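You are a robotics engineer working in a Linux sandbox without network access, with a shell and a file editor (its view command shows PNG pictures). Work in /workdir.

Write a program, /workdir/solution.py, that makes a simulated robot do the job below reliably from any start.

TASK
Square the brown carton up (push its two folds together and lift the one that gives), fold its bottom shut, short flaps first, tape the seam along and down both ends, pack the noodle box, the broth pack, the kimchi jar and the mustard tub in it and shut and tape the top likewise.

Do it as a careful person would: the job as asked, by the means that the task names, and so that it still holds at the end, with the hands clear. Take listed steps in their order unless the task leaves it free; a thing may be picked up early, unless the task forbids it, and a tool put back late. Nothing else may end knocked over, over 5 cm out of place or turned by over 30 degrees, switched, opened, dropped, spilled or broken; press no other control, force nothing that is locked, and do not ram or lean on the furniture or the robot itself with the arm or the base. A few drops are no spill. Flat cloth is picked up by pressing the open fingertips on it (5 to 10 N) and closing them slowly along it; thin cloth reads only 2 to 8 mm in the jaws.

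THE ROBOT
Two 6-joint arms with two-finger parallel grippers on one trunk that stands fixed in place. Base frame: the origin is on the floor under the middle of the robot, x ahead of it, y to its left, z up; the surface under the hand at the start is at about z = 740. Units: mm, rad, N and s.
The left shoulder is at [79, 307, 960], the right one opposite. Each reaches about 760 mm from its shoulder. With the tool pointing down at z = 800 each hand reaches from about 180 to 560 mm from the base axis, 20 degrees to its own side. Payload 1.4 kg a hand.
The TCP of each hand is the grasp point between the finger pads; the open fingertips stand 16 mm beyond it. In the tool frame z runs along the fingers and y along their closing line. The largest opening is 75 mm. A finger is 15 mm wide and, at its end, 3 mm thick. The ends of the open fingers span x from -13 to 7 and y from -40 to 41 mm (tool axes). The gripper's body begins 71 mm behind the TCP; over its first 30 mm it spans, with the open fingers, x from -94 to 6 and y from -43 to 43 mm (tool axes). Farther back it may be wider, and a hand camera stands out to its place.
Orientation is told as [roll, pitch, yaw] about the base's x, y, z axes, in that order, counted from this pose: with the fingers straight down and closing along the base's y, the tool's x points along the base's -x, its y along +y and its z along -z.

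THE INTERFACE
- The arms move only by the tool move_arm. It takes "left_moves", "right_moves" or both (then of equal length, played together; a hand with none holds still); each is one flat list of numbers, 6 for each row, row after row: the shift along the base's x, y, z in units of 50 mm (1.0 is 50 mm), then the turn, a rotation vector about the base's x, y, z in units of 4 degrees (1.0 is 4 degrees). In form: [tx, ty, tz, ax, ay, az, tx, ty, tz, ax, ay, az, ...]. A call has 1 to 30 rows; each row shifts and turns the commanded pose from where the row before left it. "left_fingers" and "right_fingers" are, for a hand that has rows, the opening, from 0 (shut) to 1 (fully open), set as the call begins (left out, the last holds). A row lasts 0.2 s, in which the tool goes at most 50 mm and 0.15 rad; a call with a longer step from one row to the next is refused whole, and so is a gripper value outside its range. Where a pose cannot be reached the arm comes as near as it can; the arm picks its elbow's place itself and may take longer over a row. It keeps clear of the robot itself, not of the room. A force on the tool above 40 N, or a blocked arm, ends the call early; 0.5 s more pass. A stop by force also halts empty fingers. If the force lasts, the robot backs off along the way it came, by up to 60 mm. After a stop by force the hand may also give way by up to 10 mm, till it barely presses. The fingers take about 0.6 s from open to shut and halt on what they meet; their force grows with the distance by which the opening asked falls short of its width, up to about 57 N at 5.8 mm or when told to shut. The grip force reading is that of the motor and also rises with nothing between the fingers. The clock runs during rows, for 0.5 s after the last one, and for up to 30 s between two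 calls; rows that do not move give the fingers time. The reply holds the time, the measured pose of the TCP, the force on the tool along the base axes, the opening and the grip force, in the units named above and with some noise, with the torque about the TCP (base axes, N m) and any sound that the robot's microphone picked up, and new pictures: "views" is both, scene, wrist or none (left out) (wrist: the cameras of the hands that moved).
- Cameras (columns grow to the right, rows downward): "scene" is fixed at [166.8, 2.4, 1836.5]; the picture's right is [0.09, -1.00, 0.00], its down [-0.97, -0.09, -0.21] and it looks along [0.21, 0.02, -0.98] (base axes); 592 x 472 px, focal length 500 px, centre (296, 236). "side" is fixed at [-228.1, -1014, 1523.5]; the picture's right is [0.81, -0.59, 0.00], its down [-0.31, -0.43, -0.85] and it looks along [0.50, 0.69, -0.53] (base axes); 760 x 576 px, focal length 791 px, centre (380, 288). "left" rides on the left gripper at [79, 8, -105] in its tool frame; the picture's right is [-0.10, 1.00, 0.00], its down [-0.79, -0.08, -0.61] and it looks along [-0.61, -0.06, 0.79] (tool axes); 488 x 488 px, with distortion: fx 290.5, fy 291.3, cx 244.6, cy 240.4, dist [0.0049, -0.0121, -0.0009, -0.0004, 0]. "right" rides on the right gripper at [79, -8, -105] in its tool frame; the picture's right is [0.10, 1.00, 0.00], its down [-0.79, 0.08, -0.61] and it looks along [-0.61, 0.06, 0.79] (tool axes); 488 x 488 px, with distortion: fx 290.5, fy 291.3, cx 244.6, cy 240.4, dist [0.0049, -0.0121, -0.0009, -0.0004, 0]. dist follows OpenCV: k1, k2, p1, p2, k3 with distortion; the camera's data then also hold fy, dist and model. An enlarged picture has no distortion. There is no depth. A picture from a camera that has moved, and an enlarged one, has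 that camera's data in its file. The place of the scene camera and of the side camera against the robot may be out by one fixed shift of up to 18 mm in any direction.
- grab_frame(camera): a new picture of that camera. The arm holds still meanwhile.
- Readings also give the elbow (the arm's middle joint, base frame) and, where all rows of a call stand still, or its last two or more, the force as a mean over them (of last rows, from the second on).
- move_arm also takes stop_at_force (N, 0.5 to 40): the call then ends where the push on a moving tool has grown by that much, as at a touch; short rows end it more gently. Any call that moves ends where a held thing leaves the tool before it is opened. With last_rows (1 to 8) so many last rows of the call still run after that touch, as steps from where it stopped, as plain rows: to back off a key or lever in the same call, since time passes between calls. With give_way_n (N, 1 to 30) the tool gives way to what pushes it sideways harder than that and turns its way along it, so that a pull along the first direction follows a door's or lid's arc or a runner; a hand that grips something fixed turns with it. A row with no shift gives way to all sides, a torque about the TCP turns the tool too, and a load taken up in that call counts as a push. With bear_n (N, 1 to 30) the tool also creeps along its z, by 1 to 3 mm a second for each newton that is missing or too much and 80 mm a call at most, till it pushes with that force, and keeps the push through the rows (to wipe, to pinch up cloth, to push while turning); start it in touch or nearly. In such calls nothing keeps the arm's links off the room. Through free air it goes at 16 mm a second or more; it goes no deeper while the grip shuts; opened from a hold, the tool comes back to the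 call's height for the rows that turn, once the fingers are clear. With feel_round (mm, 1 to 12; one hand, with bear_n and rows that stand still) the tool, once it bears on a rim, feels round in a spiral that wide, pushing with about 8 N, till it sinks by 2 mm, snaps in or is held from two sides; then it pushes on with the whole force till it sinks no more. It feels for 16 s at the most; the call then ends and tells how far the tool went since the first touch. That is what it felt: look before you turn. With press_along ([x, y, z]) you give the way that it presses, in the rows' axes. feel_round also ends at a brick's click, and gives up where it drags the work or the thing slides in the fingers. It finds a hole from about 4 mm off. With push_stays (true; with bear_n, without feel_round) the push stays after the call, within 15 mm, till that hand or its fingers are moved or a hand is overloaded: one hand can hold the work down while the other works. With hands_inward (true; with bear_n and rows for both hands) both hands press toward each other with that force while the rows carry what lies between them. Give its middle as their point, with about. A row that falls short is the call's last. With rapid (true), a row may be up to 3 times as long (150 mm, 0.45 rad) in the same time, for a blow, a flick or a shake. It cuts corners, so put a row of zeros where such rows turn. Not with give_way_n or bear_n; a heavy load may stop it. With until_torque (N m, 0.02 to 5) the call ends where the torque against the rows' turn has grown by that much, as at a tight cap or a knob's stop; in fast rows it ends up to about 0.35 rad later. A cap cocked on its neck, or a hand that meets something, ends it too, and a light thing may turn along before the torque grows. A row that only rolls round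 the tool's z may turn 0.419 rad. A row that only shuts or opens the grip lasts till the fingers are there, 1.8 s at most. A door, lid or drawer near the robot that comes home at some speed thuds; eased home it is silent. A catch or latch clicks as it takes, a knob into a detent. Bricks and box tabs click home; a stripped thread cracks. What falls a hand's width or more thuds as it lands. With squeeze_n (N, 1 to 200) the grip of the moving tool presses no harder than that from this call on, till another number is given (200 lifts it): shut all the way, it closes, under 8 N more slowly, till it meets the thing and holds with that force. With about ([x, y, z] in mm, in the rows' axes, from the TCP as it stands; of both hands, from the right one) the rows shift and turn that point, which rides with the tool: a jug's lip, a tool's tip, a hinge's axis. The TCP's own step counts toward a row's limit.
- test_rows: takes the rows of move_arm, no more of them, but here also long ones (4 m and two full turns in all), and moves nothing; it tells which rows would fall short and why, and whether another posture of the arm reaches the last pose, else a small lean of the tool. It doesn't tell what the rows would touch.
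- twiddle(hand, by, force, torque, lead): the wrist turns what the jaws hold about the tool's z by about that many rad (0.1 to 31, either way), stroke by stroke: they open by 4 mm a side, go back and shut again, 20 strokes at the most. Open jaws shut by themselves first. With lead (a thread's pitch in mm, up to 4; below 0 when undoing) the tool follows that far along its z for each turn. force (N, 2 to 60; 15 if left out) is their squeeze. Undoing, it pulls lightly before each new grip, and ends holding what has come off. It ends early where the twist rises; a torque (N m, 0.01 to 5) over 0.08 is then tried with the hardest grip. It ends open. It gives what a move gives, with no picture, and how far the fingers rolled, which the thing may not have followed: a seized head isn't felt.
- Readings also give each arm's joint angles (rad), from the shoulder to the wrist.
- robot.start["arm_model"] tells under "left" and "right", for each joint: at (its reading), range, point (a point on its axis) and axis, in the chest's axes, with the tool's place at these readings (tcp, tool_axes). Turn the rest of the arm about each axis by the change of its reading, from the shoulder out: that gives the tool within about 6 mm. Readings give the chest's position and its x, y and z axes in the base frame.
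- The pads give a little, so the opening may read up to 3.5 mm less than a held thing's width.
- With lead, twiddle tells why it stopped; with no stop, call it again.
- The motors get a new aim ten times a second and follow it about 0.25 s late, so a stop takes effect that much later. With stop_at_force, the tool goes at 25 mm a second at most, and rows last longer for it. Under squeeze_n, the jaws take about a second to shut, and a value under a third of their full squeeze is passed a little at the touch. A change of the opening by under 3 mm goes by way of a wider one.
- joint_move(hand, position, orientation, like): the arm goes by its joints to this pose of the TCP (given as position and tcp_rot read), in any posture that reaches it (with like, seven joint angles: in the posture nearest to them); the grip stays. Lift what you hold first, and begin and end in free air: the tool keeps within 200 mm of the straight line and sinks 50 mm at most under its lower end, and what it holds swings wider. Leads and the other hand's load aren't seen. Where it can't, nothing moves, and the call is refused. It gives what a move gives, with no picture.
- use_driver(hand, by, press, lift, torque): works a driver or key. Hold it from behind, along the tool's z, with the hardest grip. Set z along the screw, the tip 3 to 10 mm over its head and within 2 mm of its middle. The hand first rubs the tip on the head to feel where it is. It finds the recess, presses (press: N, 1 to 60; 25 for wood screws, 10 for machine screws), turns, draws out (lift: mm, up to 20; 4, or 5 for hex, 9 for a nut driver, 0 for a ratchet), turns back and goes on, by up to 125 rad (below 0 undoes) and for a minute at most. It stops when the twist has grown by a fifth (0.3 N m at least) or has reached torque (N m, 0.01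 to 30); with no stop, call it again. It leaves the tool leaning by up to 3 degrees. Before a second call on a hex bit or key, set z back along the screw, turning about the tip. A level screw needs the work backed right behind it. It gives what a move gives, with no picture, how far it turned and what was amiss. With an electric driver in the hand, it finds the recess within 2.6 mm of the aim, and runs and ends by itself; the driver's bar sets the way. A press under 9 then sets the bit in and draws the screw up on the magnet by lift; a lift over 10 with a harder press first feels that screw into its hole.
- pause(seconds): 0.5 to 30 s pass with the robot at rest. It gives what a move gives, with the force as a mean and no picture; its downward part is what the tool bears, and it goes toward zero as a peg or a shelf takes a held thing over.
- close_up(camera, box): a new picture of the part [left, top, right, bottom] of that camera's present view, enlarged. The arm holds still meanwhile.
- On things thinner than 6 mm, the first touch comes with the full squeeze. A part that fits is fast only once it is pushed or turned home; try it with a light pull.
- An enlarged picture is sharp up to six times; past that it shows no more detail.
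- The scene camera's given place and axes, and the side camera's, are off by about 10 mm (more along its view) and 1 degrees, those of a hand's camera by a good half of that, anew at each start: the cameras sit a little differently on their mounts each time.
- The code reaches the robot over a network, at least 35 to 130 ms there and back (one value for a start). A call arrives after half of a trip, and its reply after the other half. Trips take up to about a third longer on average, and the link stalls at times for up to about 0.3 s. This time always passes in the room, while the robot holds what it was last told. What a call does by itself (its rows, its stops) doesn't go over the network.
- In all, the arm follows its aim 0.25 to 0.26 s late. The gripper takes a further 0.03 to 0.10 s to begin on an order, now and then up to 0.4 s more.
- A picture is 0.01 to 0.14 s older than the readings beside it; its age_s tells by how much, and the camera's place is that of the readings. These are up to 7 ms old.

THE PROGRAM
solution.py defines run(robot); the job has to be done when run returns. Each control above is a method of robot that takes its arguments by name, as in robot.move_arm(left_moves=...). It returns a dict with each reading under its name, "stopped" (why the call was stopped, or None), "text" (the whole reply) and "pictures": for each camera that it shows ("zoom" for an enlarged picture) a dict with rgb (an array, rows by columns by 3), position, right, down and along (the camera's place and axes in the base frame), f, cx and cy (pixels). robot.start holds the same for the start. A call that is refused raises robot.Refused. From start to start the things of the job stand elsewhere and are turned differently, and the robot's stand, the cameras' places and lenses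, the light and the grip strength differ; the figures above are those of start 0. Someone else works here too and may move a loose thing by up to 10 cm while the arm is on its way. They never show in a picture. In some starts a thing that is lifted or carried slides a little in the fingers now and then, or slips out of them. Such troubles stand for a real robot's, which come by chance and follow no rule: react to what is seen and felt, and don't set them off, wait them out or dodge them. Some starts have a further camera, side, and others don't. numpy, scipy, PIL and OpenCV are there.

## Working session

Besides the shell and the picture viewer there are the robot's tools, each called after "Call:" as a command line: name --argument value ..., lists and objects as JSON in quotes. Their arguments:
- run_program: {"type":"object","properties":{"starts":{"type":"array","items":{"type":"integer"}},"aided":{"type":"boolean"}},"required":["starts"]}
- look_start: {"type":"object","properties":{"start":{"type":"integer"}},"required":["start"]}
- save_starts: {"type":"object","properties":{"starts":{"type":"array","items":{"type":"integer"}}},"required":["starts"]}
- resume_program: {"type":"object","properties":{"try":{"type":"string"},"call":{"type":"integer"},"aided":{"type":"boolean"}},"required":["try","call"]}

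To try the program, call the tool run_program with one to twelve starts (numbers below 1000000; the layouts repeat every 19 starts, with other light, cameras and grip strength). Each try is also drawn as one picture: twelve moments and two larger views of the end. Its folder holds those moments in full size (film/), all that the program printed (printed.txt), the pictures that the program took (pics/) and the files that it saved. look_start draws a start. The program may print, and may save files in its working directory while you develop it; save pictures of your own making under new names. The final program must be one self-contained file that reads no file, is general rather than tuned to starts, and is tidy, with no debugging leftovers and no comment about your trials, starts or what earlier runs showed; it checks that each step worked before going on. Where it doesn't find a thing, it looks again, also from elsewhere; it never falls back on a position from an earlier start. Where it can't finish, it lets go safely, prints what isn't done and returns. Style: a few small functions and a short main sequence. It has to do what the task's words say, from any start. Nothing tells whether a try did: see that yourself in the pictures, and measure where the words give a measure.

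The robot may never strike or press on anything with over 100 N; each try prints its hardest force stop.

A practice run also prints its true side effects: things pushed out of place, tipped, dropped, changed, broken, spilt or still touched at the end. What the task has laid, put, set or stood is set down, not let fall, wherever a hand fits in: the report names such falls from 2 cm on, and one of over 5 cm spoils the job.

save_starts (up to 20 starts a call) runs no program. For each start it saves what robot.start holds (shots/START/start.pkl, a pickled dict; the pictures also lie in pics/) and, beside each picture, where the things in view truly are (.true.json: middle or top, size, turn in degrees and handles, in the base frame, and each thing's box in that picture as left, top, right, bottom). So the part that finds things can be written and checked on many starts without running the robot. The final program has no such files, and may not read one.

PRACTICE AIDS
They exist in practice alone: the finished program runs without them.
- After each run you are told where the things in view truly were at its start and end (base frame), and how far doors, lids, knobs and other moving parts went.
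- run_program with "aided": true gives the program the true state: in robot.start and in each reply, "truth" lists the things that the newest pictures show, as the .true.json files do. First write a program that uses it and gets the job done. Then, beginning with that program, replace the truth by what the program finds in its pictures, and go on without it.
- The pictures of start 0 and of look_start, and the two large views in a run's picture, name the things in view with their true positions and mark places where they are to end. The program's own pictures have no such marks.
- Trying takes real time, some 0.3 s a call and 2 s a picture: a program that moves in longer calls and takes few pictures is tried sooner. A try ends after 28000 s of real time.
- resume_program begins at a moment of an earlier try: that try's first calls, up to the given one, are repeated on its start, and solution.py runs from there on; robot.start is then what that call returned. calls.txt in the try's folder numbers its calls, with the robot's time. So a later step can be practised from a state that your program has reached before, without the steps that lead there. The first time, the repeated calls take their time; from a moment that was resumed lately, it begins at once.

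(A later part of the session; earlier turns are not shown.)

Call:
run_program --starts '[53,54,55,56,58,59,60,61,62,65,69,70]' --aided true

```text
start 53: the program ran to its end; ended at 1061 s after 498 calls; force stops 0; side effects: none; picture: runs/077_start53/film.png
truly, at the start (base frame, mm): brown carton middle [350.0, -75.0, 742.0], turned -90.0 degrees; noodle box middle [262.0, 141.0, 757.0], turned 130.0 degrees; brown carton inside top [300.0, -75.0, 818.0], turned -90.0 degrees; broth pack middle [524.0, 200.0, 772.0], turned -65.0 degrees; kimchi jar middle [439.0, 129.0, 770.0], turned 57.0 degrees; mustard tub middle [421.0, 262.0, 760.0], turned -29.0 degrees; brown carton left bottom flap middle [260.0, -40.0, 748.0], turned to 0.0 degrees (shut 90.0, open 0.0); brown carton front bottom flap middle [256.0, -75.0, 742.0], turned to 0.0 degrees (shut 90.0, open 0.0); brown carton left wall middle [350.0, -40.0, 748.0], turned to 2.0 degrees (shut 90.0, open 0.0); tie ring middle [258.0, 535.0, 746.0], turned -45.0 degrees; brown carton back bottom flap middle [256.0, -225.0, 751.0], turned to 0.0 degrees (shut 90.0, open 0.0); brown carton left top flap middle [440.0, -40.0, 748.0], turned to 0.0 degrees (shut 90.0, open 0.0); brown carton back wall middle [350.0, -225.0, 751.0], turned to 178.0 degrees (shut 90.0, open 0.0); brown carton front top flap middle [444.0, -75.0, 742.0], turned to 0.0 degrees (shut 90.0, open 0.0); splash pan middle [275.0, 360.0, 749.0], turned -78.0 degrees; brown carton right bottom flap middle [260.0, -260.0, 744.0], turned to -0.0 degrees (shut 90.0, open 0.0)
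truly, at the end (base frame, mm): brown carton middle [450.0, -100.0, 797.0], turned -37.0 degrees; noodle box middle [415.0, -145.0, 764.0], turned 143.0 degrees; brown carton inside top [403.0, -161.0, 748.0], turned -37.0 degrees; broth pack middle [382.0, -192.0, 775.0], turned 141.0 degrees; kimchi jar middle [417.0, -152.0, 811.0], turned -145.0 degrees; mustard tub middle [390.0, -193.0, 827.0], turned 85.0 degrees; tie ring middle [258.0, 535.0, 746.0], turned -45.0 degrees; red tape gun middle [359.0, -447.0, 769.0], turned 5.0 degrees; splash pan middle [275.0, 360.0, 749.0], turned -78.0 degrees; pickled radish pot middle [155.0, -795.0, 763.0], turned -90.0 degrees; bean sprout pot middle [245.0, -795.0, 763.0], turned -90.0 degrees; cup washer foot middle [435.0, 485.0, 759.0], turned -90.0 degrees; kimchi pot middle [65.0, -795.0, 763.0], turned -90.0 degrees; brown carton back wall middle [361.0, -226.0, 797.0], turned to 92.5 degrees (shut 90.0, open 0.0); brown carton back top flap middle [385.0, -196.0, 853.0], turned to 90.2 degrees (shut 90.0, open 0.0); seaweed pot middle [155.0, -885.0, 763.0], turned -90.0 degrees
truly, parts that move: brown carton left bottom flap turns from 90 (shut) to 0 (open) degrees: 0 at the start, 0 to 156.8 on the way, 89.7 at the end; brown carton front bottom flap turns from 90 (shut) to 0 (open) degrees: 0 at the start, -1.5 to 90.5 on the way, 90 at the end; brown carton left wall turns from 90 (shut) to 0 (open) degrees: 2 at the start, 2 to 135.1 on the way, 87.5 at the end; brown carton back bottom flap turns from 90 (shut) to 0 (open) degrees: 0 at the start, -33.3 to 90.5 on the way, 90 at the end; brown carton left top flap turns from 90 (shut) to 0 (open) degrees: 0 at the start, -0.3 to 152.4 on the way, 91.9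 at the end; brown carton back wall turns from 90 (shut) to 0 (open) degrees: 178 at the start, 45 to 178 on the way, 92.5 at the end; brown carton front top flap turns from 90 (shut) to 0 (open) degrees: 0 at the start, -30.6 to 90.4 on the way, 90.4 at the end; brown carton right bottom flap turns from 90 (shut) to 0 (open) degrees: -0 at the start, -0 to 157.2 on the way, 89.7 at the end
Mishap: stopped in row 12 (left hand): the held thing left the tool; the commanded pose is now the measured one

start 54: the program ran to its end; ended at 1065 s after 497 calls; force stops 0; side effects: none; picture: runs/077_start54/film.png
truly, at the start (base frame, mm): brown carton middle [305.0, -181.0, 742.0], turned -86.0 degrees; noodle box middle [423.0, 191.0, 757.0], turned 87.0 degrees; brown carton inside top [256.0, -184.0, 818.0], turned -86.0 degrees; broth pack middle [367.0, 9.0, 772.0], turned 45.0 degrees; kimchi jar middle [210.0, 10.0, 770.0], turned 156.0 degrees; mustard tub middle [519.0, 44.0, 760.0], turned -37.0 degrees; tie ring middle [258.0, 435.0, 746.0], turned -45.0 degrees; cup washer foot middle [435.0, 385.0, 759.0], turned -90.0 degrees; splash pan middle [275.0, 260.0, 749.0], turned -78.0 degrees; brown carton left wall middle [302.0, -146.0, 748.0], turned to 2.0 degrees (shut 90.0, open 0.0); brown carton back wall middle [317.0, -330.0, 751.0], turned to 178.0 degrees (shut 90.0, open 0.0); brown carton front top flap middle [399.0, -173.0, 742.0], turned to 0.0 degrees (shut 90.0, open 0.0); brown carton left top flap middle [392.0, -139.0, 748.0], turned to 0.0 degrees (shut 90.0, open 0.0); brown carton back top flap middle [410.0, -323.0, 751.0], turned to 0.0 degrees (shut 90.0, open 0.0); brown carton front bottom flap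 middle [212.0, -188.0, 742.0], turned to 0.0 degrees (shut 90.0, open 0.0); brown carton left bottom flap middle [213.0, -153.0, 748.0], turned to 0.0 degrees (shut 90.0, open 0.0)
truly, at the end (base frame, mm): brown carton middle [443.0, -105.0, 797.0], turned -38.0 degrees; noodle box middle [414.0, -154.0, 764.0], turned 141.0 degrees; brown carton inside top [396.0, -166.0, 748.0], turned -38.0 degrees; broth pack middle [373.0, -201.0, 775.0], turned 145.0 degrees; kimchi jar middle [414.0, -152.0, 811.0], turned -121.0 degrees; mustard tub middle [384.0, -195.0, 827.0], turned -104.0 degrees; tie ring middle [258.0, 435.0, 746.0], turned -45.0 degrees; red tape gun middle [354.0, -511.0, 769.0], turned 8.0 degrees; splash pan middle [275.0, 260.0, 749.0], turned -78.0 degrees; brown carton back wall middle [353.0, -230.0, 797.0], turned to 92.2 degrees (shut 90.0, open 0.0); cup washer foot middle [435.0, 385.0, 759.0], turned -90.0 degrees; brown carton back top flap middle [377.0, -200.0, 853.0], turned to 90.2 degrees (shut 90.0, open 0.0); brown carton right top flap middle [456.0, -214.0, 848.0], turned to 91.9 degrees (shut 90.0, open 0.0); pickled radish pot middle [155.0, -895.0, 763.0], turned -90.0 degrees
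truly, parts that move: brown carton left wall turns from 90 (shut) to 0 (open) degrees: 2 at the start, 2 to 135.1 on the way, 87.8 at the end; brown carton back wall turns from 90 (shut) to 0 (open) degrees: 178 at the start, 45 to 178 on the way, 92.2 at the end; brown carton front top flap turns from 90 (shut) to 0 (open) degrees: 0 at the start, -30 to 90.5 on the way, 90.5 at the end; brown carton left top flap turns from 90 (shut) to 0 (open) degrees: 0 at the start, 0 to 157 on the way, 94.6 at the end; brown carton back top flap turns from 90 (shut) to 0 (open) degrees: 0 at the start, -0.8 to 90.4 on the way, 90.2 at the end; brown carton front bottom flap turns from 90 (shut) to 0 (open) degrees: 0 at the start, -1.5 to 90.5 on the way, 90 at the end; brown carton left bottom flap turns from 90 (shut) to 0 (open) degrees: 0 at the start, 0 to 154.3 on the way, 89.7 at the end; brown carton right bottom flap turns from 90 (shut) to 0 (open) degrees: -0 at the start, -0 to 160.5 on the way, 89.7 at the end
Mishap: the tape gun is not where it was

start 55: the program ran to its end; ended at 1114 s after 517 calls; force stops 0; side effects: none; picture: runs/077_start55/film.png
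truly, at the start (base frame, mm): brown carton middle [261.0, -154.0, 742.0], turned -74.0 degrees; noodle box middle [337.0, 89.0, 757.0], turned 82.0 degrees; brown carton inside top [213.0, -168.0, 818.0], turned -74.0 degrees; broth pack middle [252.0, 158.0, 772.0], turned -115.0 degrees; kimchi jar middle [449.0, 85.0, 770.0], turned -114.0 degrees; mustard tub middle [420.0, 224.0, 760.0], turned 29.0 degrees; brown carton back top flap middle [392.0, -272.0, 751.0], turned to 0.0 degrees (shut 90.0, open 0.0); brown carton back wall middle [302.0, -298.0, 751.0], turned to 178.0 degrees (shut 90.0, open 0.0); tie ring middle [258.0, 485.0, 746.0], turned -45.0 degrees; splash pan middle [275.0, 310.0, 749.0], turned -78.0 degrees; cup washer foot middle [435.0, 435.0, 759.0], turned -90.0 degrees; brown carton back bottom flap middle [212.0, -324.0, 751.0], turned to 0.0 degrees (shut 90.0, open 0.0); brown carton front top flap middle [351.0, -128.0, 742.0], turned to 0.0 degrees (shut 90.0, open 0.0); red tape gun middle [366.0, -462.0, 769.0], turned -1.0 degrees; brown carton left top flap middle [337.0, -96.0, 748.0], turned to 0.0 degrees (shut 90.0, open 0.0); brown carton left wall middle [251.0, -120.0, 748.0], turned to 2.0 degrees (shut 90.0, open 0.0)
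truly, at the end (base frame, mm): brown carton middle [435.0, -117.0, 797.0], turned -35.0 degrees; noodle box middle [398.0, -158.0, 764.0], turned 148.0 degrees; brown carton inside top [392.0, -180.0, 748.0], turned -35.0 degrees; broth pack middle [366.0, -213.0, 775.0], turned -30.0 degrees; kimchi jar middle [405.0, -160.0, 811.0], turned -128.0 degrees; mustard tub middle [371.0, -209.0, 827.0], turned 142.0 degrees; tie ring middle [258.0, 485.0, 746.0], turned -45.0 degrees; red tape gun middle [371.0, -469.0, 769.0], turned 0.0 degrees; splash pan middle [275.0, 310.0, 749.0], turned -78.0 degrees; brown carton back wall middle [345.0, -241.0, 797.0], turned to 88.8 degrees (shut 90.0, open 0.0); cup washer foot middle [435.0, 435.0, 759.0], turned -90.0 degrees; brown carton back top flap middle [367.0, -210.0, 853.0], turned to 90.2 degrees (shut 90.0, open 0.0); pickled radish pot middle [155.0, -845.0, 763.0], turned -90.0 degrees; bean sprout pot middle [245.0, -845.0, 763.0], turned -90.0 degrees; kimchi pot middle [65.0, -845.0, 763.0], turned -90.0 degrees; brown carton right top flap middle [451.0, -220.0, 846.0], turned to 94.6 degrees (shut 90.0, open 0.0)
truly, parts that move: brown carton back top flap turns from 90 (shut) to 0 (open) degrees: 0 at the start, -1.3 to 90.6 on the way, 90.2 at the end; brown carton back wall turns from 90 (shut) to 0 (open) degrees: 178 at the start, 45 to 178 on the way, 88.8 at the end; brown carton back bottom flap turns from 90 (shut) to 0 (open) degrees: 0 at the start, -28.9 to 90.6 on the way, 90 at the end; brown carton front top flap turns from 90 (shut) to 0 (open) degrees: 0 at the start, -26.2 to 90.5 on the way, 90.5 at the end; brown carton left top flap turns from 90 (shut) to 0 (open) degrees: 0 at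 the start, -1.5 to 152.2 on the way, 92.5 at the end; brown carton left wall turns from 90 (shut) to 0 (open) degrees: 2 at the start, 2 to 135.1 on the way, 91.2 at the end; brown carton front bottom flap turns from 90 (shut) to 0 (open) degrees: 0 at the start, -1.5 to 90.6 on the way, 90 at the end; brown carton left bottom flap turns from 90 (shut) to 0 (open) degrees: 0 at the start, 0 to 151.6 on the way, 89.7 at the end

start 56: the program ran to its end; ended at 1209 s after 568 calls; force stops 8, the hardest at 57 N; side effects: none; picture: runs/077_start56/film.png
truly, at the start (base frame, mm): brown carton middle [286.0, -141.0, 742.0], turned -59.0 degrees; noodle box middle [278.0, 154.0, 757.0], turned 15.0 degrees; brown carton inside top [244.0, -167.0, 818.0], turned -59.0 degrees; broth pack middle [210.0, 42.0, 772.0], turned 109.0 degrees; kimchi jar middle [428.0, 83.0, 770.0], turned 166.0 degrees; mustard tub middle [452.0, 171.0, 760.0], turned -173.0 degrees; brown carton back wall middle [364.0, -269.0, 751.0], turned to 178.0 degrees (shut 90.0, open 0.0); brown carton back top flap middle [444.0, -221.0, 751.0], turned to 0.0 degrees (shut 90.0, open 0.0); brown carton back bottom flap middle [283.0, -318.0, 751.0], turned to 0.0 degrees (shut 90.0, open 0.0); brown carton left wall middle [268.0, -111.0, 748.0], turned to 2.0 degrees (shut 90.0, open 0.0); brown carton front top flap middle [366.0, -92.0, 742.0], turned to 0.0 degrees (shut 90.0, open 0.0); brown carton left top flap middle [345.0, -64.0, 748.0], turned to 0.0 degrees (shut 90.0, open 0.0); brown carton front bottom flap middle [206.0, -189.0, 742.0], turned to 0.0 degrees (shut 90.0, open 0.0); brown carton right bottom flap middle [305.0, -346.0, 744.0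], turned to -0.0 degrees (shut 90.0, open 0.0); brown carton left bottom flap middle [191.0, -157.0, 748.0], turned to 0.0 degrees (shut 90.0, open 0.0); red tape gun middle [340.0, -480.0, 769.0], turned 13.0 degrees
truly, at the end (base frame, mm): brown carton middle [473.0, -94.0, 797.0], turned -87.0 degrees; noodle box middle [419.0, -94.0, 764.0], turned 101.0 degrees; brown carton inside top [396.0, -98.0, 748.0], turned -87.0 degrees; broth pack middle [368.0, -90.0, 777.0], turned 95.0 degrees; kimchi jar middle [421.0, -92.0, 811.0], turned 100.0 degrees; mustard tub middle [372.0, -94.0, 829.0], turned 31.0 degrees; tie ring middle [258.0, 485.0, 746.0], turned -45.0 degrees; red tape gun middle [371.0, -483.0, 769.0], turned 41.0 degrees; splash pan middle [275.0, 310.0, 749.0], turned -78.0 degrees; brown carton right top flap middle [403.0, -209.0, 887.0], turned to 1.5 degrees (shut 90.0, open 0.0); cup washer foot middle [435.0, 435.0, 759.0], turned -90.0 degrees; pickled radish pot middle [155.0, -845.0, 763.0], turned -90.0 degrees; bean sprout pot middle [245.0, -845.0, 763.0], turned -90.0 degrees; brown carton right wall middle [402.0, -210.0, 797.0], turned to 89.8 degrees (shut 90.0, open 0.0); kimchi pot middle [65.0, -845.0, 763.0], turned -90.0 degrees; brown carton back top flap middle [324.0, -103.0, 891.0], turned to 7.1 degrees (shut 90.0, open 0.0)
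truly, parts that move: brown carton back wall turns from 90 (shut) to 0 (open) degrees: 178 at the start, 45 to 178 on the way, 90.2 at the end; brown carton back top flap turns from 90 (shut) to 0 (open) degrees: 0 at the start, -0.5 to 19.9 on the way, 7.1 at the end; brown carton back bottom flap turns from 90 (shut) to 0 (open) degrees: 0 at the start, -33.2 to 91.4 on the way, 90 at the end; brown carton left wall turns from 90 (shut) to 0 (open) degrees: 2 at the start, 2 to 135 on the way, 89.8 at the end; brown carton front top flap turns from 90 (shut) to 0 (open) degrees: 0 at the start, -29 to 7 on the way, -6.2 at the end; brown carton left top flap turns from 90 (shut) to 0 (open) degrees: 0 at the start, -0.8 to 3.1 on the way, 1.4 at the end; brown carton front bottom flap turns from 90 (shut) to 0 (open) degrees: 0 at the start, -1.4 to 91.5 on the way, 90 at the end; brown carton right bottom flap turns from 90 (shut) to 0 (open) degrees: -0 at the start, -0 to 163 on the way, 89.7 at the end
Mishap: stopped in row 21 (right hand): the force on the tool passed its limit at 42 N (the readings are from after the stop); the commanded pose is now the measured one
Mishap: a long flap would not go down
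Mishap: stopped in row 4 (right hand): the force on the tool passed its limit at 43 N (the readings are from after the stop); the commanded pose is now the measured one
Mishap: the broth pack would not go down to its place
Mishap: stopped in row 13 (right hand): the force on the tool passed its limit at 49 N (the readings are from after the stop); the commanded pose is now the measured one
Mishap: stopped in row 13 (right hand): the force on the tool passed its limit at 57 N (the readings are from after the stop); the commanded pose is now the measured one
Mishap: stopped in row 13 (right hand): the force on the tool passed its limit at 56 N (the readings are from after the stop); the commanded pose is now the measured one
Mishap: stopped in row 13 (right hand): the force on the tool passed its limit at 52 N (the readings are from after the stop); the commanded pose is now the measured one
Mishap: stopped in row 13 (right hand): the force on the tool passed its limit at 48 N (the readings are from after the stop); the commanded pose is now the measured one
Mishap: stopped in row 13 (right hand): the force on the tool passed its limit at 47 N (the readings are from after the stop); the commanded pose is now the measured one

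start 58: the program ran to its end; ended at 774 s after 381 calls; force stops 0; side effects: none; picture: runs/077_start58/film.png
truly, at the start (base frame, mm): brown carton middle [355.0, -78.0, 742.0], turned -73.0 degrees; noodle box middle [334.0, 205.0, 757.0], turned 17.0 degrees; brown carton inside top [307.0, -93.0, 818.0], turned -73.0 degrees; broth pack middle [284.0, 83.0, 772.0], turned -2.0 degrees; kimchi jar middle [368.0, 99.0, 770.0], turned 83.0 degrees; mustard tub middle [506.0, 127.0, 760.0], turned 123.0 degrees; brown carton front bottom flap middle [265.0, -107.0, 742.0], turned to 0.0 degrees (shut 90.0, open 0.0); brown carton left bottom flap middle [258.0, -72.0, 748.0], turned to 0.0 degrees (shut 90.0, open 0.0); brown carton back bottom flap middle [310.0, -250.0, 751.0], turned to 0.0 degrees (shut 90.0, open 0.0); brown carton left wall middle [344.0, -45.0, 748.0], turned to 2.0 degrees (shut 90.0, open 0.0); brown carton back wall middle [400.0, -221.0, 751.0], turned to 178.0 degrees (shut 90.0, open 0.0); brown carton front top flap middle [444.0, -50.0, 742.0], turned to 0.0 degrees (shut 90.0, open 0.0); brown carton left top flap middle [430.0, -18.0, 748.0], turned to 0.0 degrees (shut 90.0, open 0.0); brown carton back top flap middle [489.0, -193.0, 751.0], turned to 0.0 degrees (shut 90.0, open 0.0); splash pan middle [325.0, 360.0, 749.0], turned -78.0 degrees; red tape gun middle [426.0, -421.0, 769.0], turned -3.0 degrees
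truly, at the end (base frame, mm): brown carton middle [486.0, -167.0, 797.0], turned -87.0 degrees; noodle box middle [430.0, -169.0, 764.0], turned -85.0 degrees; brown carton inside top [410.0, -171.0, 748.0], turned -87.0 degrees; broth pack middle [236.0, 126.0, 772.0], turned -3.0 degrees; kimchi jar middle [451.0, 265.0, 770.0], turned 83.0 degrees; mustard tub middle [474.0, 180.0, 760.0], turned 124.0 degrees; splash pan middle [325.0, 360.0, 749.0], turned -78.0 degrees; brown carton right top flap middle [416.0, -285.0, 887.0], turned to -0.0 degrees (shut 90.0, open 0.0); pickled radish pot middle [205.0, -795.0, 763.0], turned -90.0 degrees; kimchi pot middle [115.0, -795.0, 763.0], turned -90.0 degrees; red tape gun middle [457.0, -456.0, 769.0], turned 53.0 degrees; brown carton back top flap middle [334.0, -180.0, 891.0], turned to 1.1 degrees (shut 90.0, open 0.0); bean sprout pot middle [295.0, -795.0, 763.0], turned -90.0 degrees; brown carton right wall middle [416.0, -285.0, 797.0], turned to 87.6 degrees (shut 90.0, open 0.0); cup washer foot middle [485.0, 485.0, 759.0], turned -90.0 degrees; brown carton back wall middle [333.0, -180.0, 797.0], turned to 92.4 degrees (shut 90.0, open 0.0)
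truly, parts that move: brown carton front bottom flap turns from 90 (shut) to 0 (open) degrees: 0 at the start, -1.5 to 90.7 on the way, 90.3 at the end; brown carton left bottom flap turns from 90 (shut) to 0 (open) degrees: 0 at the start, 0 to 160.4 on the way, 90 at the end; brown carton back bottom flap turns from 90 (shut) to 0 (open) degrees: 0 at the start, -32.6 to 90.6 on the way, 90.3 at the end; brown carton left wall turns from 90 (shut) to 0 (open) degrees: 2 at the start, 2 to 135.1 on the way, 87.6 at the end; brown carton back wall turns from 90 (shut) to 0 (open) degrees: 178 at the start, 45 to 178 on the way, 92.4 at the end; brown carton front top flap turns from 90 (shut) to 0 (open) degrees: 0 at the start, -31.1 to 6.6 on the way, -3 at the end; brown carton left top flap turns from 90 (shut) to 0 (open) degrees: 0 at the start, 0 to 0 on the way, 0 at the end; brown carton back top flap turns from 90 (shut) to 0 (open) degrees: 0 at the start, -0.4 to 1.6 on the way, 1.1 at the end
Mishap: a pose was out of reach
Mishap: a pose was out of reach
Mishap: a pose was out of reach
Mishap: a pose was out of reach
Mishap: a pose was out of reach
Mishap: a pose was out of reach

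start 59: the program ran to its end; ended at 1155 s after 534 calls; force stops 0; side effects: none; picture: runs/077_start59/film.png
truly, at the start (base frame, mm): noodle box middle [443.0, 47.0, 757.0], turned 0.0 degrees; brown carton inside top [335.0, -241.0, 818.0], turned -85.0 degrees; broth pack middle [268.0, -35.0, 772.0], turned -41.0 degrees; kimchi jar middle [452.0, -50.0, 770.0], turned -175.0 degrees; mustard tub middle [586.0, 58.0, 760.0], turned -150.0 degrees; tie ring middle [308.0, 385.0, 746.0], turned -45.0 degrees; brown carton left bottom flap middle [292.0, -209.0, 748.0], turned to 0.0 degrees (shut 90.0, open 0.0); brown carton front bottom flap middle [291.0, -244.0, 742.0], turned to 0.0 degrees (shut 90.0, open 0.0); brown carton left wall middle [382.0, -202.0, 748.0], turned to 2.0 degrees (shut 90.0, open 0.0); brown carton back bottom flap middle [303.0, -394.0, 751.0], turned to 0.0 degrees (shut 90.0, open 0.0); brown carton back wall middle [397.0, -386.0, 751.0], turned to 178.0 degrees (shut 90.0, open 0.0); brown carton left top flap middle [471.0, -194.0, 748.0], turned to 0.0 degrees (shut 90.0, open 0.0); splash pan middle [325.0, 210.0, 749.0], turned -78.0 degrees; brown carton right bottom flap middle [310.0, -428.0, 744.0], turned to -0.0 degrees (shut 90.0, open 0.0); brown carton front top flap middle [478.0, -229.0, 742.0], turned to 0.0 degrees (shut 90.0, open 0.0); cup washer foot middle [485.0, 335.0, 759.0], turned -90.0 degrees
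truly, at the end (base frame, mm): brown carton middle [444.0, -104.0, 797.0], turned -35.0 degrees; noodle box middle [407.0, -143.0, 764.0], turned -35.0 degrees; brown carton inside top [400.0, -168.0, 748.0], turned -35.0 degrees; broth pack middle [377.0, -199.0, 775.0], turned -33.0 degrees; kimchi jar middle [414.0, -152.0, 811.0], turned -45.0 degrees; mustard tub middle [380.0, -200.0, 827.0], turned 103.0 degrees; tie ring middle [308.0, 385.0, 746.0], turned -45.0 degrees; red tape gun middle [466.0, -574.0, 769.0], turned 1.0 degrees; brown carton back wall middle [362.0, -235.0, 797.0], turned to 92.5 degrees (shut 90.0, open 0.0); brown carton back top flap middle [384.0, -203.0, 853.0], turned to 90.2 degrees (shut 90.0, open 0.0)
truly, parts that move: brown carton left bottom flap turns from 90 (shut) to 0 (open) degrees: 0 at the start, 0 to 157.5 on the way, 89.7 at the end; brown carton front bottom flap turns from 90 (shut) to 0 (open) degrees: 0 at the start, 0 to 90.4 on the way, 90 at the end; brown carton left wall turns from 90 (shut) to 0 (open) degrees: 2 at the start, 2 to 135 on the way, 87.5 at the end; brown carton back bottom flap turns from 90 (shut) to 0 (open) degrees: 0 at the start, -31.2 to 90.4 on the way, 90 at the end; brown carton back wall turns from 90 (shut) to 0 (open) degrees: 178 at the start, 45 to 178 on the way, 92.5 at the end; brown carton left top flap turns from 90 (shut) to 0 (open) degrees: 0 at the start, -1.5 to 152.2 on the way, 91.7 at the end; brown carton right bottom flap turns from 90 (shut) to 0 (open) degrees: -0 at the start, -0 to 153.1 on the way, 89.7 at the end; brown carton front top flap turns from 90 (shut) to 0 (open) degrees: 0 at the start, -28.2 to 90.4 on the way, 90.4 at the end
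Mishap: the kimchi jar is not where it was
Mishap: stopped in row 10 (right hand): the held thing left the tool; the commanded pose is now the measured one

start 60: the program ran to its end; ended at 1053 s after 496 calls; force stops 0; side effects: none; picture: runs/077_start60/film.png
truly, at the start (base frame, mm): brown carton middle [322.0, -197.0, 742.0], turned -68.0 degrees; noodle box middle [338.0, -7.0, 757.0], turned 1.0 degrees; brown carton inside top [276.0, -215.0, 818.0], turned -68.0 degrees; broth pack middle [545.0, 107.0, 772.0], turned -138.0 degrees; kimchi jar middle [426.0, 92.0, 770.0], turned 67.0 degrees; mustard tub middle [522.0, 223.0, 760.0], turned -3.0 degrees; tie ring middle [308.0, 435.0, 746.0], turned -45.0 degrees; brown carton left wall middle [309.0, -164.0, 748.0], turned to 2.0 degrees (shut 90.0, open 0.0); brown carton front bottom flap middle [235.0, -232.0, 742.0], turned to 0.0 degrees (shut 90.0, open 0.0); brown carton left bottom flap middle [226.0, -198.0, 748.0], turned to 0.0 degrees (shut 90.0, open 0.0); splash pan middle [325.0, 260.0, 749.0], turned -78.0 degrees; brown carton back wall middle [379.0, -336.0, 751.0], turned to 178.0 degrees (shut 90.0, open 0.0); brown carton back bottom flap middle [292.0, -371.0, 751.0], turned to 0.0 degrees (shut 90.0, open 0.0); brown carton left top flap middle [392.0, -130.0, 748.0], turned to 0.0 degrees (shut 90.0, open 0.0); brown carton front top flap middle [409.0, -162.0, 742.0], turned to 0.0 degrees (shut 90.0, open 0.0); cup washer foot middle [485.0, 385.0, 759.0], turned -90.0 degrees
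truly, at the end (base frame, mm): brown carton middle [457.0, -101.0, 797.0], turned -38.0 degrees; noodle box middle [423.0, -146.0, 764.0], turned 138.0 degrees; brown carton inside top [409.0, -161.0, 748.0], turned -38.0 degrees; broth pack middle [383.0, -194.0, 775.0], turned 139.0 degrees; kimchi jar middle [423.0, -152.0, 811.0], turned 49.0 degrees; mustard tub middle [387.0, -189.0, 827.0], turned -113.0 degrees; tie ring middle [308.0, 435.0, 746.0], turned -45.0 degrees; red tape gun middle [384.0, -524.0, 769.0], turned 7.0 degrees; splash pan middle [325.0, 260.0, 749.0], turned -78.0 degrees; brown carton back wall middle [367.0, -225.0, 797.0], turned to 92.6 degrees (shut 90.0, open 0.0); brown carton back top flap middle [391.0, -195.0, 853.0], turned to 90.2 degrees (shut 90.0, open 0.0); cup washer foot middle [485.0, 385.0, 759.0], turned -90.0 degrees
truly, parts that move: brown carton left wall turns from 90 (shut) to 0 (open) degrees: 2 at the start, 2 to 135.1 on the way, 87.4 at the end; brown carton front bottom flap turns from 90 (shut) to 0 (open) degrees: 0 at the start, -1.5 to 90.6 on the way, 90 at the end; brown carton left bottom flap turns from 90 (shut) to 0 (open) degrees: 0 at the start, 0 to 162 on the way, 89.7 at the end; brown carton back wall turns from 90 (shut) to 0 (open) degrees: 178 at the start, 45 to 178 on the way, 92.6 at the end; brown carton back bottom flap turns from 90 (shut) to 0 (open) degrees: 0 at the start, -31.4 to 90.6 on the way, 90 at the end; brown carton left top flap turns from 90 (shut) to 0 (open) degrees: 0 at the start, -1.4 to 160.1 on the way, 96.6 at the end; brown carton front top flap turns from 90 (shut) to 0 (open) degrees: 0 at the start, -31.6 to 90.5 on the way, 90.5 at the end; brown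 carton back top flap turns from 90 (shut) to 0 (open) degrees: 0 at the start, -1 to 90.5 on the way, 90.2 at the end

start 61: the program ran to its end; ended at 1139 s after 552 calls; force stops 0; side effects: none; picture: runs/077_start61/film.png
truly, at the start (base frame, mm): brown carton middle [415.0, -172.0, 742.0], turned -103.0 degrees; noodle box middle [443.0, 39.0, 757.0], turned 176.0 degrees; brown carton inside top [366.0, -161.0, 818.0], turned -103.0 degrees; broth pack middle [626.0, 5.0, 772.0], turned 102.0 degrees; kimchi jar middle [528.0, 177.0, 770.0], turned 160.0 degrees; mustard tub middle [299.0, 39.0, 760.0], turned 73.0 degrees; brown carton left bottom flap middle [335.0, -118.0, 748.0], turned to 0.0 degrees (shut 90.0, open 0.0); brown carton front bottom flap middle [323.0, -151.0, 742.0], turned to 0.0 degrees (shut 90.0, open 0.0); tie ring middle [358.0, 435.0, 746.0], turned -45.0 degrees; brown carton left wall middle [422.0, -138.0, 748.0], turned to 2.0 degrees (shut 90.0, open 0.0); brown carton back bottom flap middle [290.0, -298.0, 751.0], turned to 0.0 degrees (shut 90.0, open 0.0); brown carton back wall middle [382.0, -318.0, 751.0], turned to 178.0 degrees (shut 90.0, open 0.0); splash pan middle [375.0, 260.0, 749.0], turned -78.0 degrees; brown carton left top flap middle [510.0, -157.0, 748.0], turned to 0.0 degrees (shut 90.0, open 0.0); brown carton front top flap middle [506.0, -192.0, 742.0], turned to 0.0 degrees (shut 90.0, open 0.0); cup washer foot middle [535.0, 385.0, 759.0], turned -90.0 degrees
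truly, at the end (base frame, mm): brown carton middle [446.0, -106.0, 797.0], turned -36.0 degrees; noodle box middle [415.0, -149.0, 764.0], turned 144.0 degrees; brown carton inside top [400.0, -168.0, 748.0], turned -36.0 degrees; broth pack middle [376.0, -200.0, 775.0], turned 142.0 degrees; kimchi jar middle [416.0, -154.0, 811.0], turned 142.0 degrees; mustard tub middle [381.0, -201.0, 827.0], turned 126.0 degrees; tie ring middle [358.0, 435.0, 746.0], turned -45.0 degrees; red tape gun middle [440.0, -550.0, 769.0], turned 7.0 degrees; brown carton back wall middle [360.0, -234.0, 797.0], turned to 92.5 degrees (shut 90.0, open 0.0); brown carton back top flap middle [383.0, -203.0, 853.0], turned to 90.3 degrees (shut 90.0, open 0.0); splash pan middle [375.0, 260.0, 749.0], turned -78.0 degrees; kimchi pot middle [165.0, -895.0, 763.0], turned -90.0 degrees
truly, parts that move: brown carton left bottom flap turns from 90 (shut) to 0 (open) degrees: 0 at the start, 0 to 154.9 on the way, 89.7 at the end; brown carton front bottom flap turns from 90 (shut) to 0 (open) degrees: 0 at the start, -1.5 to 90.5 on the way, 90 at the end; brown carton left wall turns from 90 (shut) to 0 (open) degrees: 2 at the start, 2 to 135.1 on the way, 87.5 at the end; brown carton back bottom flap turns from 90 (shut) to 0 (open) degrees: 0 at the start, -33.8 to 90.5 on the way, 90 at the end; brown carton back wall turns from 90 (shut) to 0 (open) degrees: 178 at the start, 45 to 178 on the way, 92.5 at the end; brown carton left top flap turns from 90 (shut) to 0 (open) degrees: 0 at the start, -1.5 to 157.4 on the way, 94.9 at the end; brown carton front top flap turns from 90 (shut) to 0 (open) degrees: 0 at the start, -30.2 to 90.5 on the way, 90.4 at the end; brown carton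 back top flap turns from 90 (shut) to 0 (open) degrees: 0 at the start, -1.2 to 90.5 on the way, 90.3 at the end
Mishap: stopped in row 7 (right hand): the held thing left the tool; the commanded pose is now the measured one
Mishap: stopped in row 8 (left hand): the held thing left the tool; the commanded pose is now the measured one

start 62: the program ran to its end; ended at 1145 s after 538 calls; force stops 0; side effects: none; picture: runs/077_start62/film.png
truly, at the start (base frame, mm): brown carton middle [441.0, -66.0, 742.0], turned -87.0 degrees; noodle box middle [378.0, 216.0, 757.0], turned -6.0 degrees; brown carton inside top [391.0, -69.0, 818.0], turned -87.0 degrees; broth pack middle [317.0, 135.0, 772.0], turned -85.0 degrees; kimchi jar middle [607.0, 116.0, 770.0], turned 74.0 degrees; mustard tub middle [513.0, 119.0, 760.0], turned 41.0 degrees; brown carton front bottom flap middle [347.0, -70.0, 742.0], turned to 0.0 degrees (shut 90.0, open 0.0); brown carton left bottom flap middle [349.0, -35.0, 748.0], turned to 0.0 degrees (shut 90.0, open 0.0); brown carton back bottom flap middle [354.0, -220.0, 751.0], turned to 0.0 degrees (shut 90.0, open 0.0); brown carton right bottom flap middle [359.0, -255.0, 744.0], turned to -0.0 degrees (shut 90.0, open 0.0); brown carton left wall middle [439.0, -31.0, 748.0], turned to 2.0 degrees (shut 90.0, open 0.0); brown carton back wall middle [448.0, -216.0, 751.0], turned to 178.0 degrees (shut 90.0, open 0.0); splash pan middle [375.0, 360.0, 749.0], turned -78.0 degrees; brown carton right wall middle [449.0, -251.0, 744.0], turned to 2.0 degrees (shut 90.0, open 0.0); brown carton front top flap middle [535.0, -62.0, 742.0], turned to 0.0 degrees (shut 90.0, open 0.0); brown carton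 left top flap middle [529.0, -27.0, 748.0], turned to 0.0 degrees (shut 90.0, open 0.0)
truly, at the end (base frame, mm): brown carton middle [448.0, -93.0, 797.0], turned -34.0 degrees; noodle box middle [409.0, -135.0, 764.0], turned -35.0 degrees; brown carton inside top [405.0, -156.0, 748.0], turned -34.0 degrees; broth pack middle [384.0, -185.0, 775.0], turned -34.0 degrees; kimchi jar middle [419.0, -139.0, 811.0], turned 61.0 degrees; mustard tub middle [388.0, -184.0, 827.0], turned -65.0 degrees; tie ring middle [358.0, 535.0, 746.0], turned -45.0 degrees; kimchi pot middle [165.0, -795.0, 763.0], turned -90.0 degrees; pickled radish pot middle [255.0, -795.0, 763.0], turned -90.0 degrees; red tape gun middle [442.0, -444.0, 769.0], turned 4.0 degrees; splash pan middle [375.0, 360.0, 749.0], turned -78.0 degrees; bean sprout pot middle [345.0, -795.0, 763.0], turned -90.0 degrees; brown carton back wall middle [362.0, -220.0, 797.0], turned to 90.5 degrees (shut 90.0, open 0.0); brown carton back top flap middle [384.0, -189.0, 853.0], turned to 90.4 degrees (shut 90.0, open 0.0); black bean pot middle [165.0, -885.0, 763.0], turned -90.0 degrees; seaweed pot middle [255.0, -885.0, 763.0], turned -90.0 degrees
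truly, parts that move: brown carton front bottom flap turns from 90 (shut) to 0 (open) degrees: 0 at the start, 0 to 90.8 on the way, 90 at the end; brown carton left bottom flap turns from 90 (shut) to 0 (open) degrees: 0 at the start, 0 to 149.7 on the way, 89.7 at the end; brown carton back bottom flap turns from 90 (shut) to 0 (open) degrees: 0 at the start, -35.3 to 90.9 on the way, 90 at the end; brown carton right bottom flap turns from 90 (shut) to 0 (open) degrees: -0 at the start, -0 to 160.1 on the way, 89.7 at the end; brown carton left wall turns from 90 (shut) to 0 (open) degrees: 2 at the start, 2 to 135.1 on the way, 89.5 at the end; brown carton back wall turns from 90 (shut) to 0 (open) degrees: 178 at the start, 45 to 178 on the way, 90.5 at the end; brown carton right wall turns from 90 (shut) to 0 (open) degrees: 2 at the start, 2 to 135.1 on the way, 89.5 at the end; brown carton front top flap turns from 90 (shut) to 0 (open) degrees: 0 at the start, -35.2 to 90.7 on the way, 90.6 at the end

start 65: the program ran to its end; ended at 1137 s after 550 calls; force stops 0; side effects: none; picture: runs/077_start65/film.png
truly, at the start (base frame, mm): brown carton middle [305.0, -16.0, 742.0], turned -78.0 degrees; noodle box middle [541.0, 230.0, 757.0], turned -3.0 degrees; brown carton inside top [256.0, -26.0, 818.0], turned -78.0 degrees; broth pack middle [497.0, 374.0, 772.0], turned 140.0 degrees; kimchi jar middle [381.0, 232.0, 770.0], turned -80.0 degrees; mustard tub middle [249.0, 254.0, 760.0], turned 129.0 degrees; brown carton left wall middle [297.0, 19.0, 748.0], turned to 2.0 degrees (shut 90.0, open 0.0); brown carton left bottom flap middle [209.0, 0.0, 748.0], turned to 0.0 degrees (shut 90.0, open 0.0); brown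 carton front bottom flap middle [213.0, -35.0, 742.0], turned to 0.0 degrees (shut 90.0, open 0.0); brown carton left top flap middle [385.0, 38.0, 748.0], turned to 0.0 degrees (shut 90.0, open 0.0); brown carton front top flap middle [396.0, 4.0, 742.0], turned to 0.0 degrees (shut 90.0, open 0.0); brown carton back wall middle [336.0, -162.0, 751.0], turned to 178.0 degrees (shut 90.0, open 0.0); brown carton back bottom flap middle [245.0, -182.0, 751.0], turned to 0.0 degrees (shut 90.0, open 0.0); splash pan middle [325.0, 410.0, 749.0], turned -78.0 degrees; brown carton right wall middle [344.0, -197.0, 744.0], turned to 2.0 degrees (shut 90.0, open 0.0); brown carton back top flap middle [428.0, -142.0, 751.0], turned to 0.0 degrees (shut 90.0, open 0.0)
truly, at the end (base frame, mm): brown carton middle [446.0, -18.0, 797.0], turned -35.0 degrees; noodle box middle [416.0, -62.0, 764.0], turned -37.0 degrees; brown carton inside top [403.0, -81.0, 748.0], turned -35.0 degrees; broth pack middle [375.0, -114.0, 777.0], turned -39.0 degrees; kimchi jar middle [415.0, -63.0, 811.0], turned -112.0 degrees; mustard tub middle [386.0, -109.0, 829.0], turned -138.0 degrees; tie ring middle [308.0, 585.0, 746.0], turned -45.0 degrees; splash pan middle [325.0, 410.0, 749.0], turned -78.0 degrees; pickled radish pot middle [205.0, -745.0, 763.0], turned -90.0 degrees; kimchi pot middle [115.0, -745.0, 763.0], turned -90.0 degrees; bean sprout pot middle [295.0, -745.0, 763.0], turned -90.0 degrees; red tape gun middle [410.0, -367.0, 769.0], turned 9.0 degrees; seaweed pot middle [205.0, -835.0, 763.0], turned -90.0 degrees; black bean pot middle [115.0, -835.0, 763.0], turned -90.0 degrees; cup washer foot middle [485.0, 535.0, 759.0], turned -90.0 degrees; spinach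 pot middle [295.0, -835.0, 763.0], turned -90.0 degrees
truly, parts that move: brown carton left wall turns from 90 (shut) to 0 (open) degrees: 2 at the start, 2 to 135 on the way, 87.5 at the end; brown carton left bottom flap turns from 90 (shut) to 0 (open) degrees: 0 at the start, 0 to 160.2 on the way, 89.7 at the end; brown carton front bottom flap turns from 90 (shut) to 0 (open) degrees: 0 at the start, -1.2 to 90.5 on the way, 90 at the end; brown carton left top flap turns from 90 (shut) to 0 (open) degrees: 0 at the start, -1.5 to 152.5 on the way, 92 at the end; brown carton front top flap turns from 90 (shut) to 0 (open) degrees: 0 at the start, -37.8 to 90.4 on the way, 90.4 at the end; brown carton back wall turns from 90 (shut) to 0 (open) degrees: 178 at the start, 45 to 178 on the way, 92.5 at the end; brown carton back bottom flap turns from 90 (shut) to 0 (open) degrees: 0 at the start, -35.8 to 90.5 on the way, 90 at the end; brown carton right wall turns from 90 (shut) to 0 (open) degrees: 2 at the start, 2 to 135 on the way, 87.5 at the end

start 69: the program ran to its end; ended at 1117 s after 525 calls; force stops 0; side effects: none; picture: runs/077_start69/film.png
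truly, at the start (base frame, mm): brown carton middle [523.0, -176.0, 742.0], turned -90.0 degrees; noodle box middle [423.0, 11.0, 757.0], turned -6.0 degrees; brown carton inside top [473.0, -177.0, 818.0], turned -90.0 degrees; broth pack middle [664.0, 64.0, 772.0], turned -131.0 degrees; kimchi jar middle [407.0, 102.0, 770.0], turned -3.0 degrees; mustard tub middle [571.0, 69.0, 760.0], turned -36.0 degrees; tie ring middle [408.0, 435.0, 746.0], turned -45.0 degrees; brown carton left bottom flap middle [433.0, -142.0, 748.0], turned to 0.0 degrees (shut 90.0, open 0.0); brown carton front bottom flap middle [429.0, -177.0, 742.0], turned to 0.0 degrees (shut 90.0, open 0.0); splash pan middle [425.0, 260.0, 749.0], turned -78.0 degrees; brown carton back bottom flap middle [430.0, -327.0, 751.0], turned to 0.0 degrees (shut 90.0, open 0.0); brown carton right bottom flap middle [434.0, -362.0, 744.0], turned to -0.0 degrees (shut 90.0, open 0.0); brown carton left wall middle [523.0, -141.0, 748.0], turned to 2.0 degrees (shut 90.0, open 0.0); cup washer foot middle [585.0, 385.0, 759.0], turned -90.0 degrees; brown carton back wall middle [524.0, -326.0, 751.0], turned to 178.0 degrees (shut 90.0, open 0.0); brown carton right wall middle [524.0, -361.0, 744.0], turned to 2.0 degrees (shut 90.0, open 0.0)
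truly, at the end (base frame, mm): brown carton middle [473.0, -89.0, 797.0], turned -40.0 degrees; noodle box middle [442.0, -134.0, 764.0], turned 139.0 degrees; brown carton inside top [424.0, -147.0, 748.0], turned -40.0 degrees; broth pack middle [399.0, -175.0, 775.0], turned 138.0 degrees; kimchi jar middle [437.0, -133.0, 811.0], turned -22.0 degrees; mustard tub middle [403.0, -169.0, 827.0], turned -146.0 degrees; tie ring middle [408.0, 435.0, 746.0], turned -45.0 degrees; brown carton back wall middle [379.0, -210.0, 797.0], turned to 92.5 degrees (shut 90.0, open 0.0); splash pan middle [425.0, 260.0, 749.0], turned -78.0 degrees; red tape gun middle [515.0, -519.0, 769.0], turned -3.0 degrees; brown carton back top flap middle [403.0, -181.0, 853.0], turned to 90.2 degrees (shut 90.0, open 0.0)
truly, parts that move: brown carton left bottom flap turns from 90 (shut) to 0 (open) degrees: 0 at the start, 0 to 160.5 on the way, 89.7 at the end; brown carton front bottom flap turns from 90 (shut) to 0 (open) degrees: 0 at the start, -1.3 to 90.6 on the way, 90 at the end; brown carton back bottom flap turns from 90 (shut) to 0 (open) degrees: 0 at the start, -31.4 to 90.7 on the way, 90 at the end; brown carton right bottom flap turns from 90 (shut) to 0 (open) degrees: -0 at the start, -0 to 159.7 on the way, 89.7 at the end; brown carton left wall turns from 90 (shut) to 0 (open) degrees: 2 at the start, 2 to 135.1 on the way, 87.5 at the end; brown carton back wall turns from 90 (shut) to 0 (open) degrees: 178 at the start, 45 to 178 on the way, 92.5 at the end; brown carton right wall turns from 90 (shut) to 0 (open) degrees: 2 at the start, 2 to 135.1 on the way, 87.5 at the end; brown carton left top flap turns from 90 (shut) to 0 (open) degrees: 0 at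 the start, 0 to 159.5 on the way, 96.2 at the end

start 70: the program ran to its end; ended at 1136 s after 526 calls; force stops 0; side effects: none; picture: runs/077_start70/film.png
truly, at the start (base frame, mm): brown carton middle [449.0, -106.0, 742.0], turned -99.0 degrees; noodle box middle [390.0, 156.0, 757.0], turned 3.0 degrees; brown carton inside top [400.0, -99.0, 818.0], turned -99.0 degrees; broth pack middle [420.0, 87.0, 772.0], turned 168.0 degrees; kimchi jar middle [580.0, 58.0, 770.0], turned 4.0 degrees; mustard tub middle [569.0, 207.0, 760.0], turned 83.0 degrees; brown carton front bottom flap middle [356.0, -92.0, 742.0], turned to 0.0 degrees (shut 90.0, open 0.0); brown carton left bottom flap middle [365.0, -58.0, 748.0], turned to 0.0 degrees (shut 90.0, open 0.0); brown carton back bottom flap middle [333.0, -240.0, 751.0], turned to 0.0 degrees (shut 90.0, open 0.0); brown carton right bottom flap middle [331.0, -275.0, 744.0], turned to -0.0 degrees (shut 90.0, open 0.0); splash pan middle [375.0, 310.0, 749.0], turned -78.0 degrees; brown carton left wall middle [454.0, -72.0, 748.0], turned to 2.0 degrees (shut 90.0, open 0.0); brown carton back wall middle [425.0, -255.0, 751.0], turned to 178.0 degrees (shut 90.0, open 0.0); brown carton right wall middle [420.0, -289.0, 744.0], turned to 2.0 degrees (shut 90.0, open 0.0); brown carton left top flap middle [543.0, -86.0, 748.0], turned to 0.0 degrees (shut 90.0, open 0.0); brown carton front top flap middle [541.0, -121.0, 742.0], turned to 0.0 degrees (shut 90.0, open 0.0)
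truly, at the end (base frame, mm): brown carton middle [446.0, -106.0, 797.0], turned -37.0 degrees; noodle box middle [415.0, -147.0, 764.0], turned 143.0 degrees; brown carton inside top [400.0, -167.0, 748.0], turned -37.0 degrees; broth pack middle [379.0, -191.0, 777.0], turned 142.0 degrees; kimchi jar middle [414.0, -155.0, 811.0], turned 7.0 degrees; mustard tub middle [379.0, -192.0, 829.0], turned -23.0 degrees; tie ring middle [358.0, 485.0, 746.0], turned -45.0 degrees; red tape gun middle [435.0, -473.0, 769.0], turned -2.0 degrees; kimchi pot middle [165.0, -845.0, 763.0], turned -90.0 degrees; splash pan middle [375.0, 310.0, 749.0], turned -78.0 degrees; pickled radish pot middle [255.0, -845.0, 763.0], turned -90.0 degrees; brown carton back wall middle [359.0, -233.0, 797.0], turned to 92.4 degrees (shut 90.0, open 0.0); brown carton back top flap middle [382.0, -202.0, 853.0], turned to 90.3 degrees (shut 90.0, open 0.0); bean sprout pot middle [345.0, -845.0, 763.0], turned -90.0 degrees
truly, parts that move: brown carton front bottom flap turns from 90 (shut) to 0 (open) degrees: 0 at the start, -1.4 to 90.5 on the way, 90 at the end; brown carton left bottom flap turns from 90 (shut) to 0 (open) degrees: 0 at the start, 0 to 158.5 on the way, 89.7 at the end; brown carton back bottom flap turns from 90 (shut) to 0 (open) degrees: 0 at the start, -30.6 to 90.5 on the way, 90 at the end; brown carton right bottom flap turns from 90 (shut) to 0 (open) degrees: -0 at the start, -0 to 157.2 on the way, 89.7 at the end; brown carton left wall turns from 90 (shut) to 0 (open) degrees: 2 at the start, 2 to 135 on the way, 87.6 at the end; brown carton back wall turns from 90 (shut) to 0 (open) degrees: 178 at the start, 45 to 178 on the way, 92.4 at the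 end; brown carton right wall turns from 90 (shut) to 0 (open) degrees: 2 at the start, 2 to 135 on the way, 87.6 at the end; brown carton left top flap turns from 90 (shut) to 0 (open) degrees: 0 at the start, -1.5 to 157.5 on the way, 94.9 at the end
```

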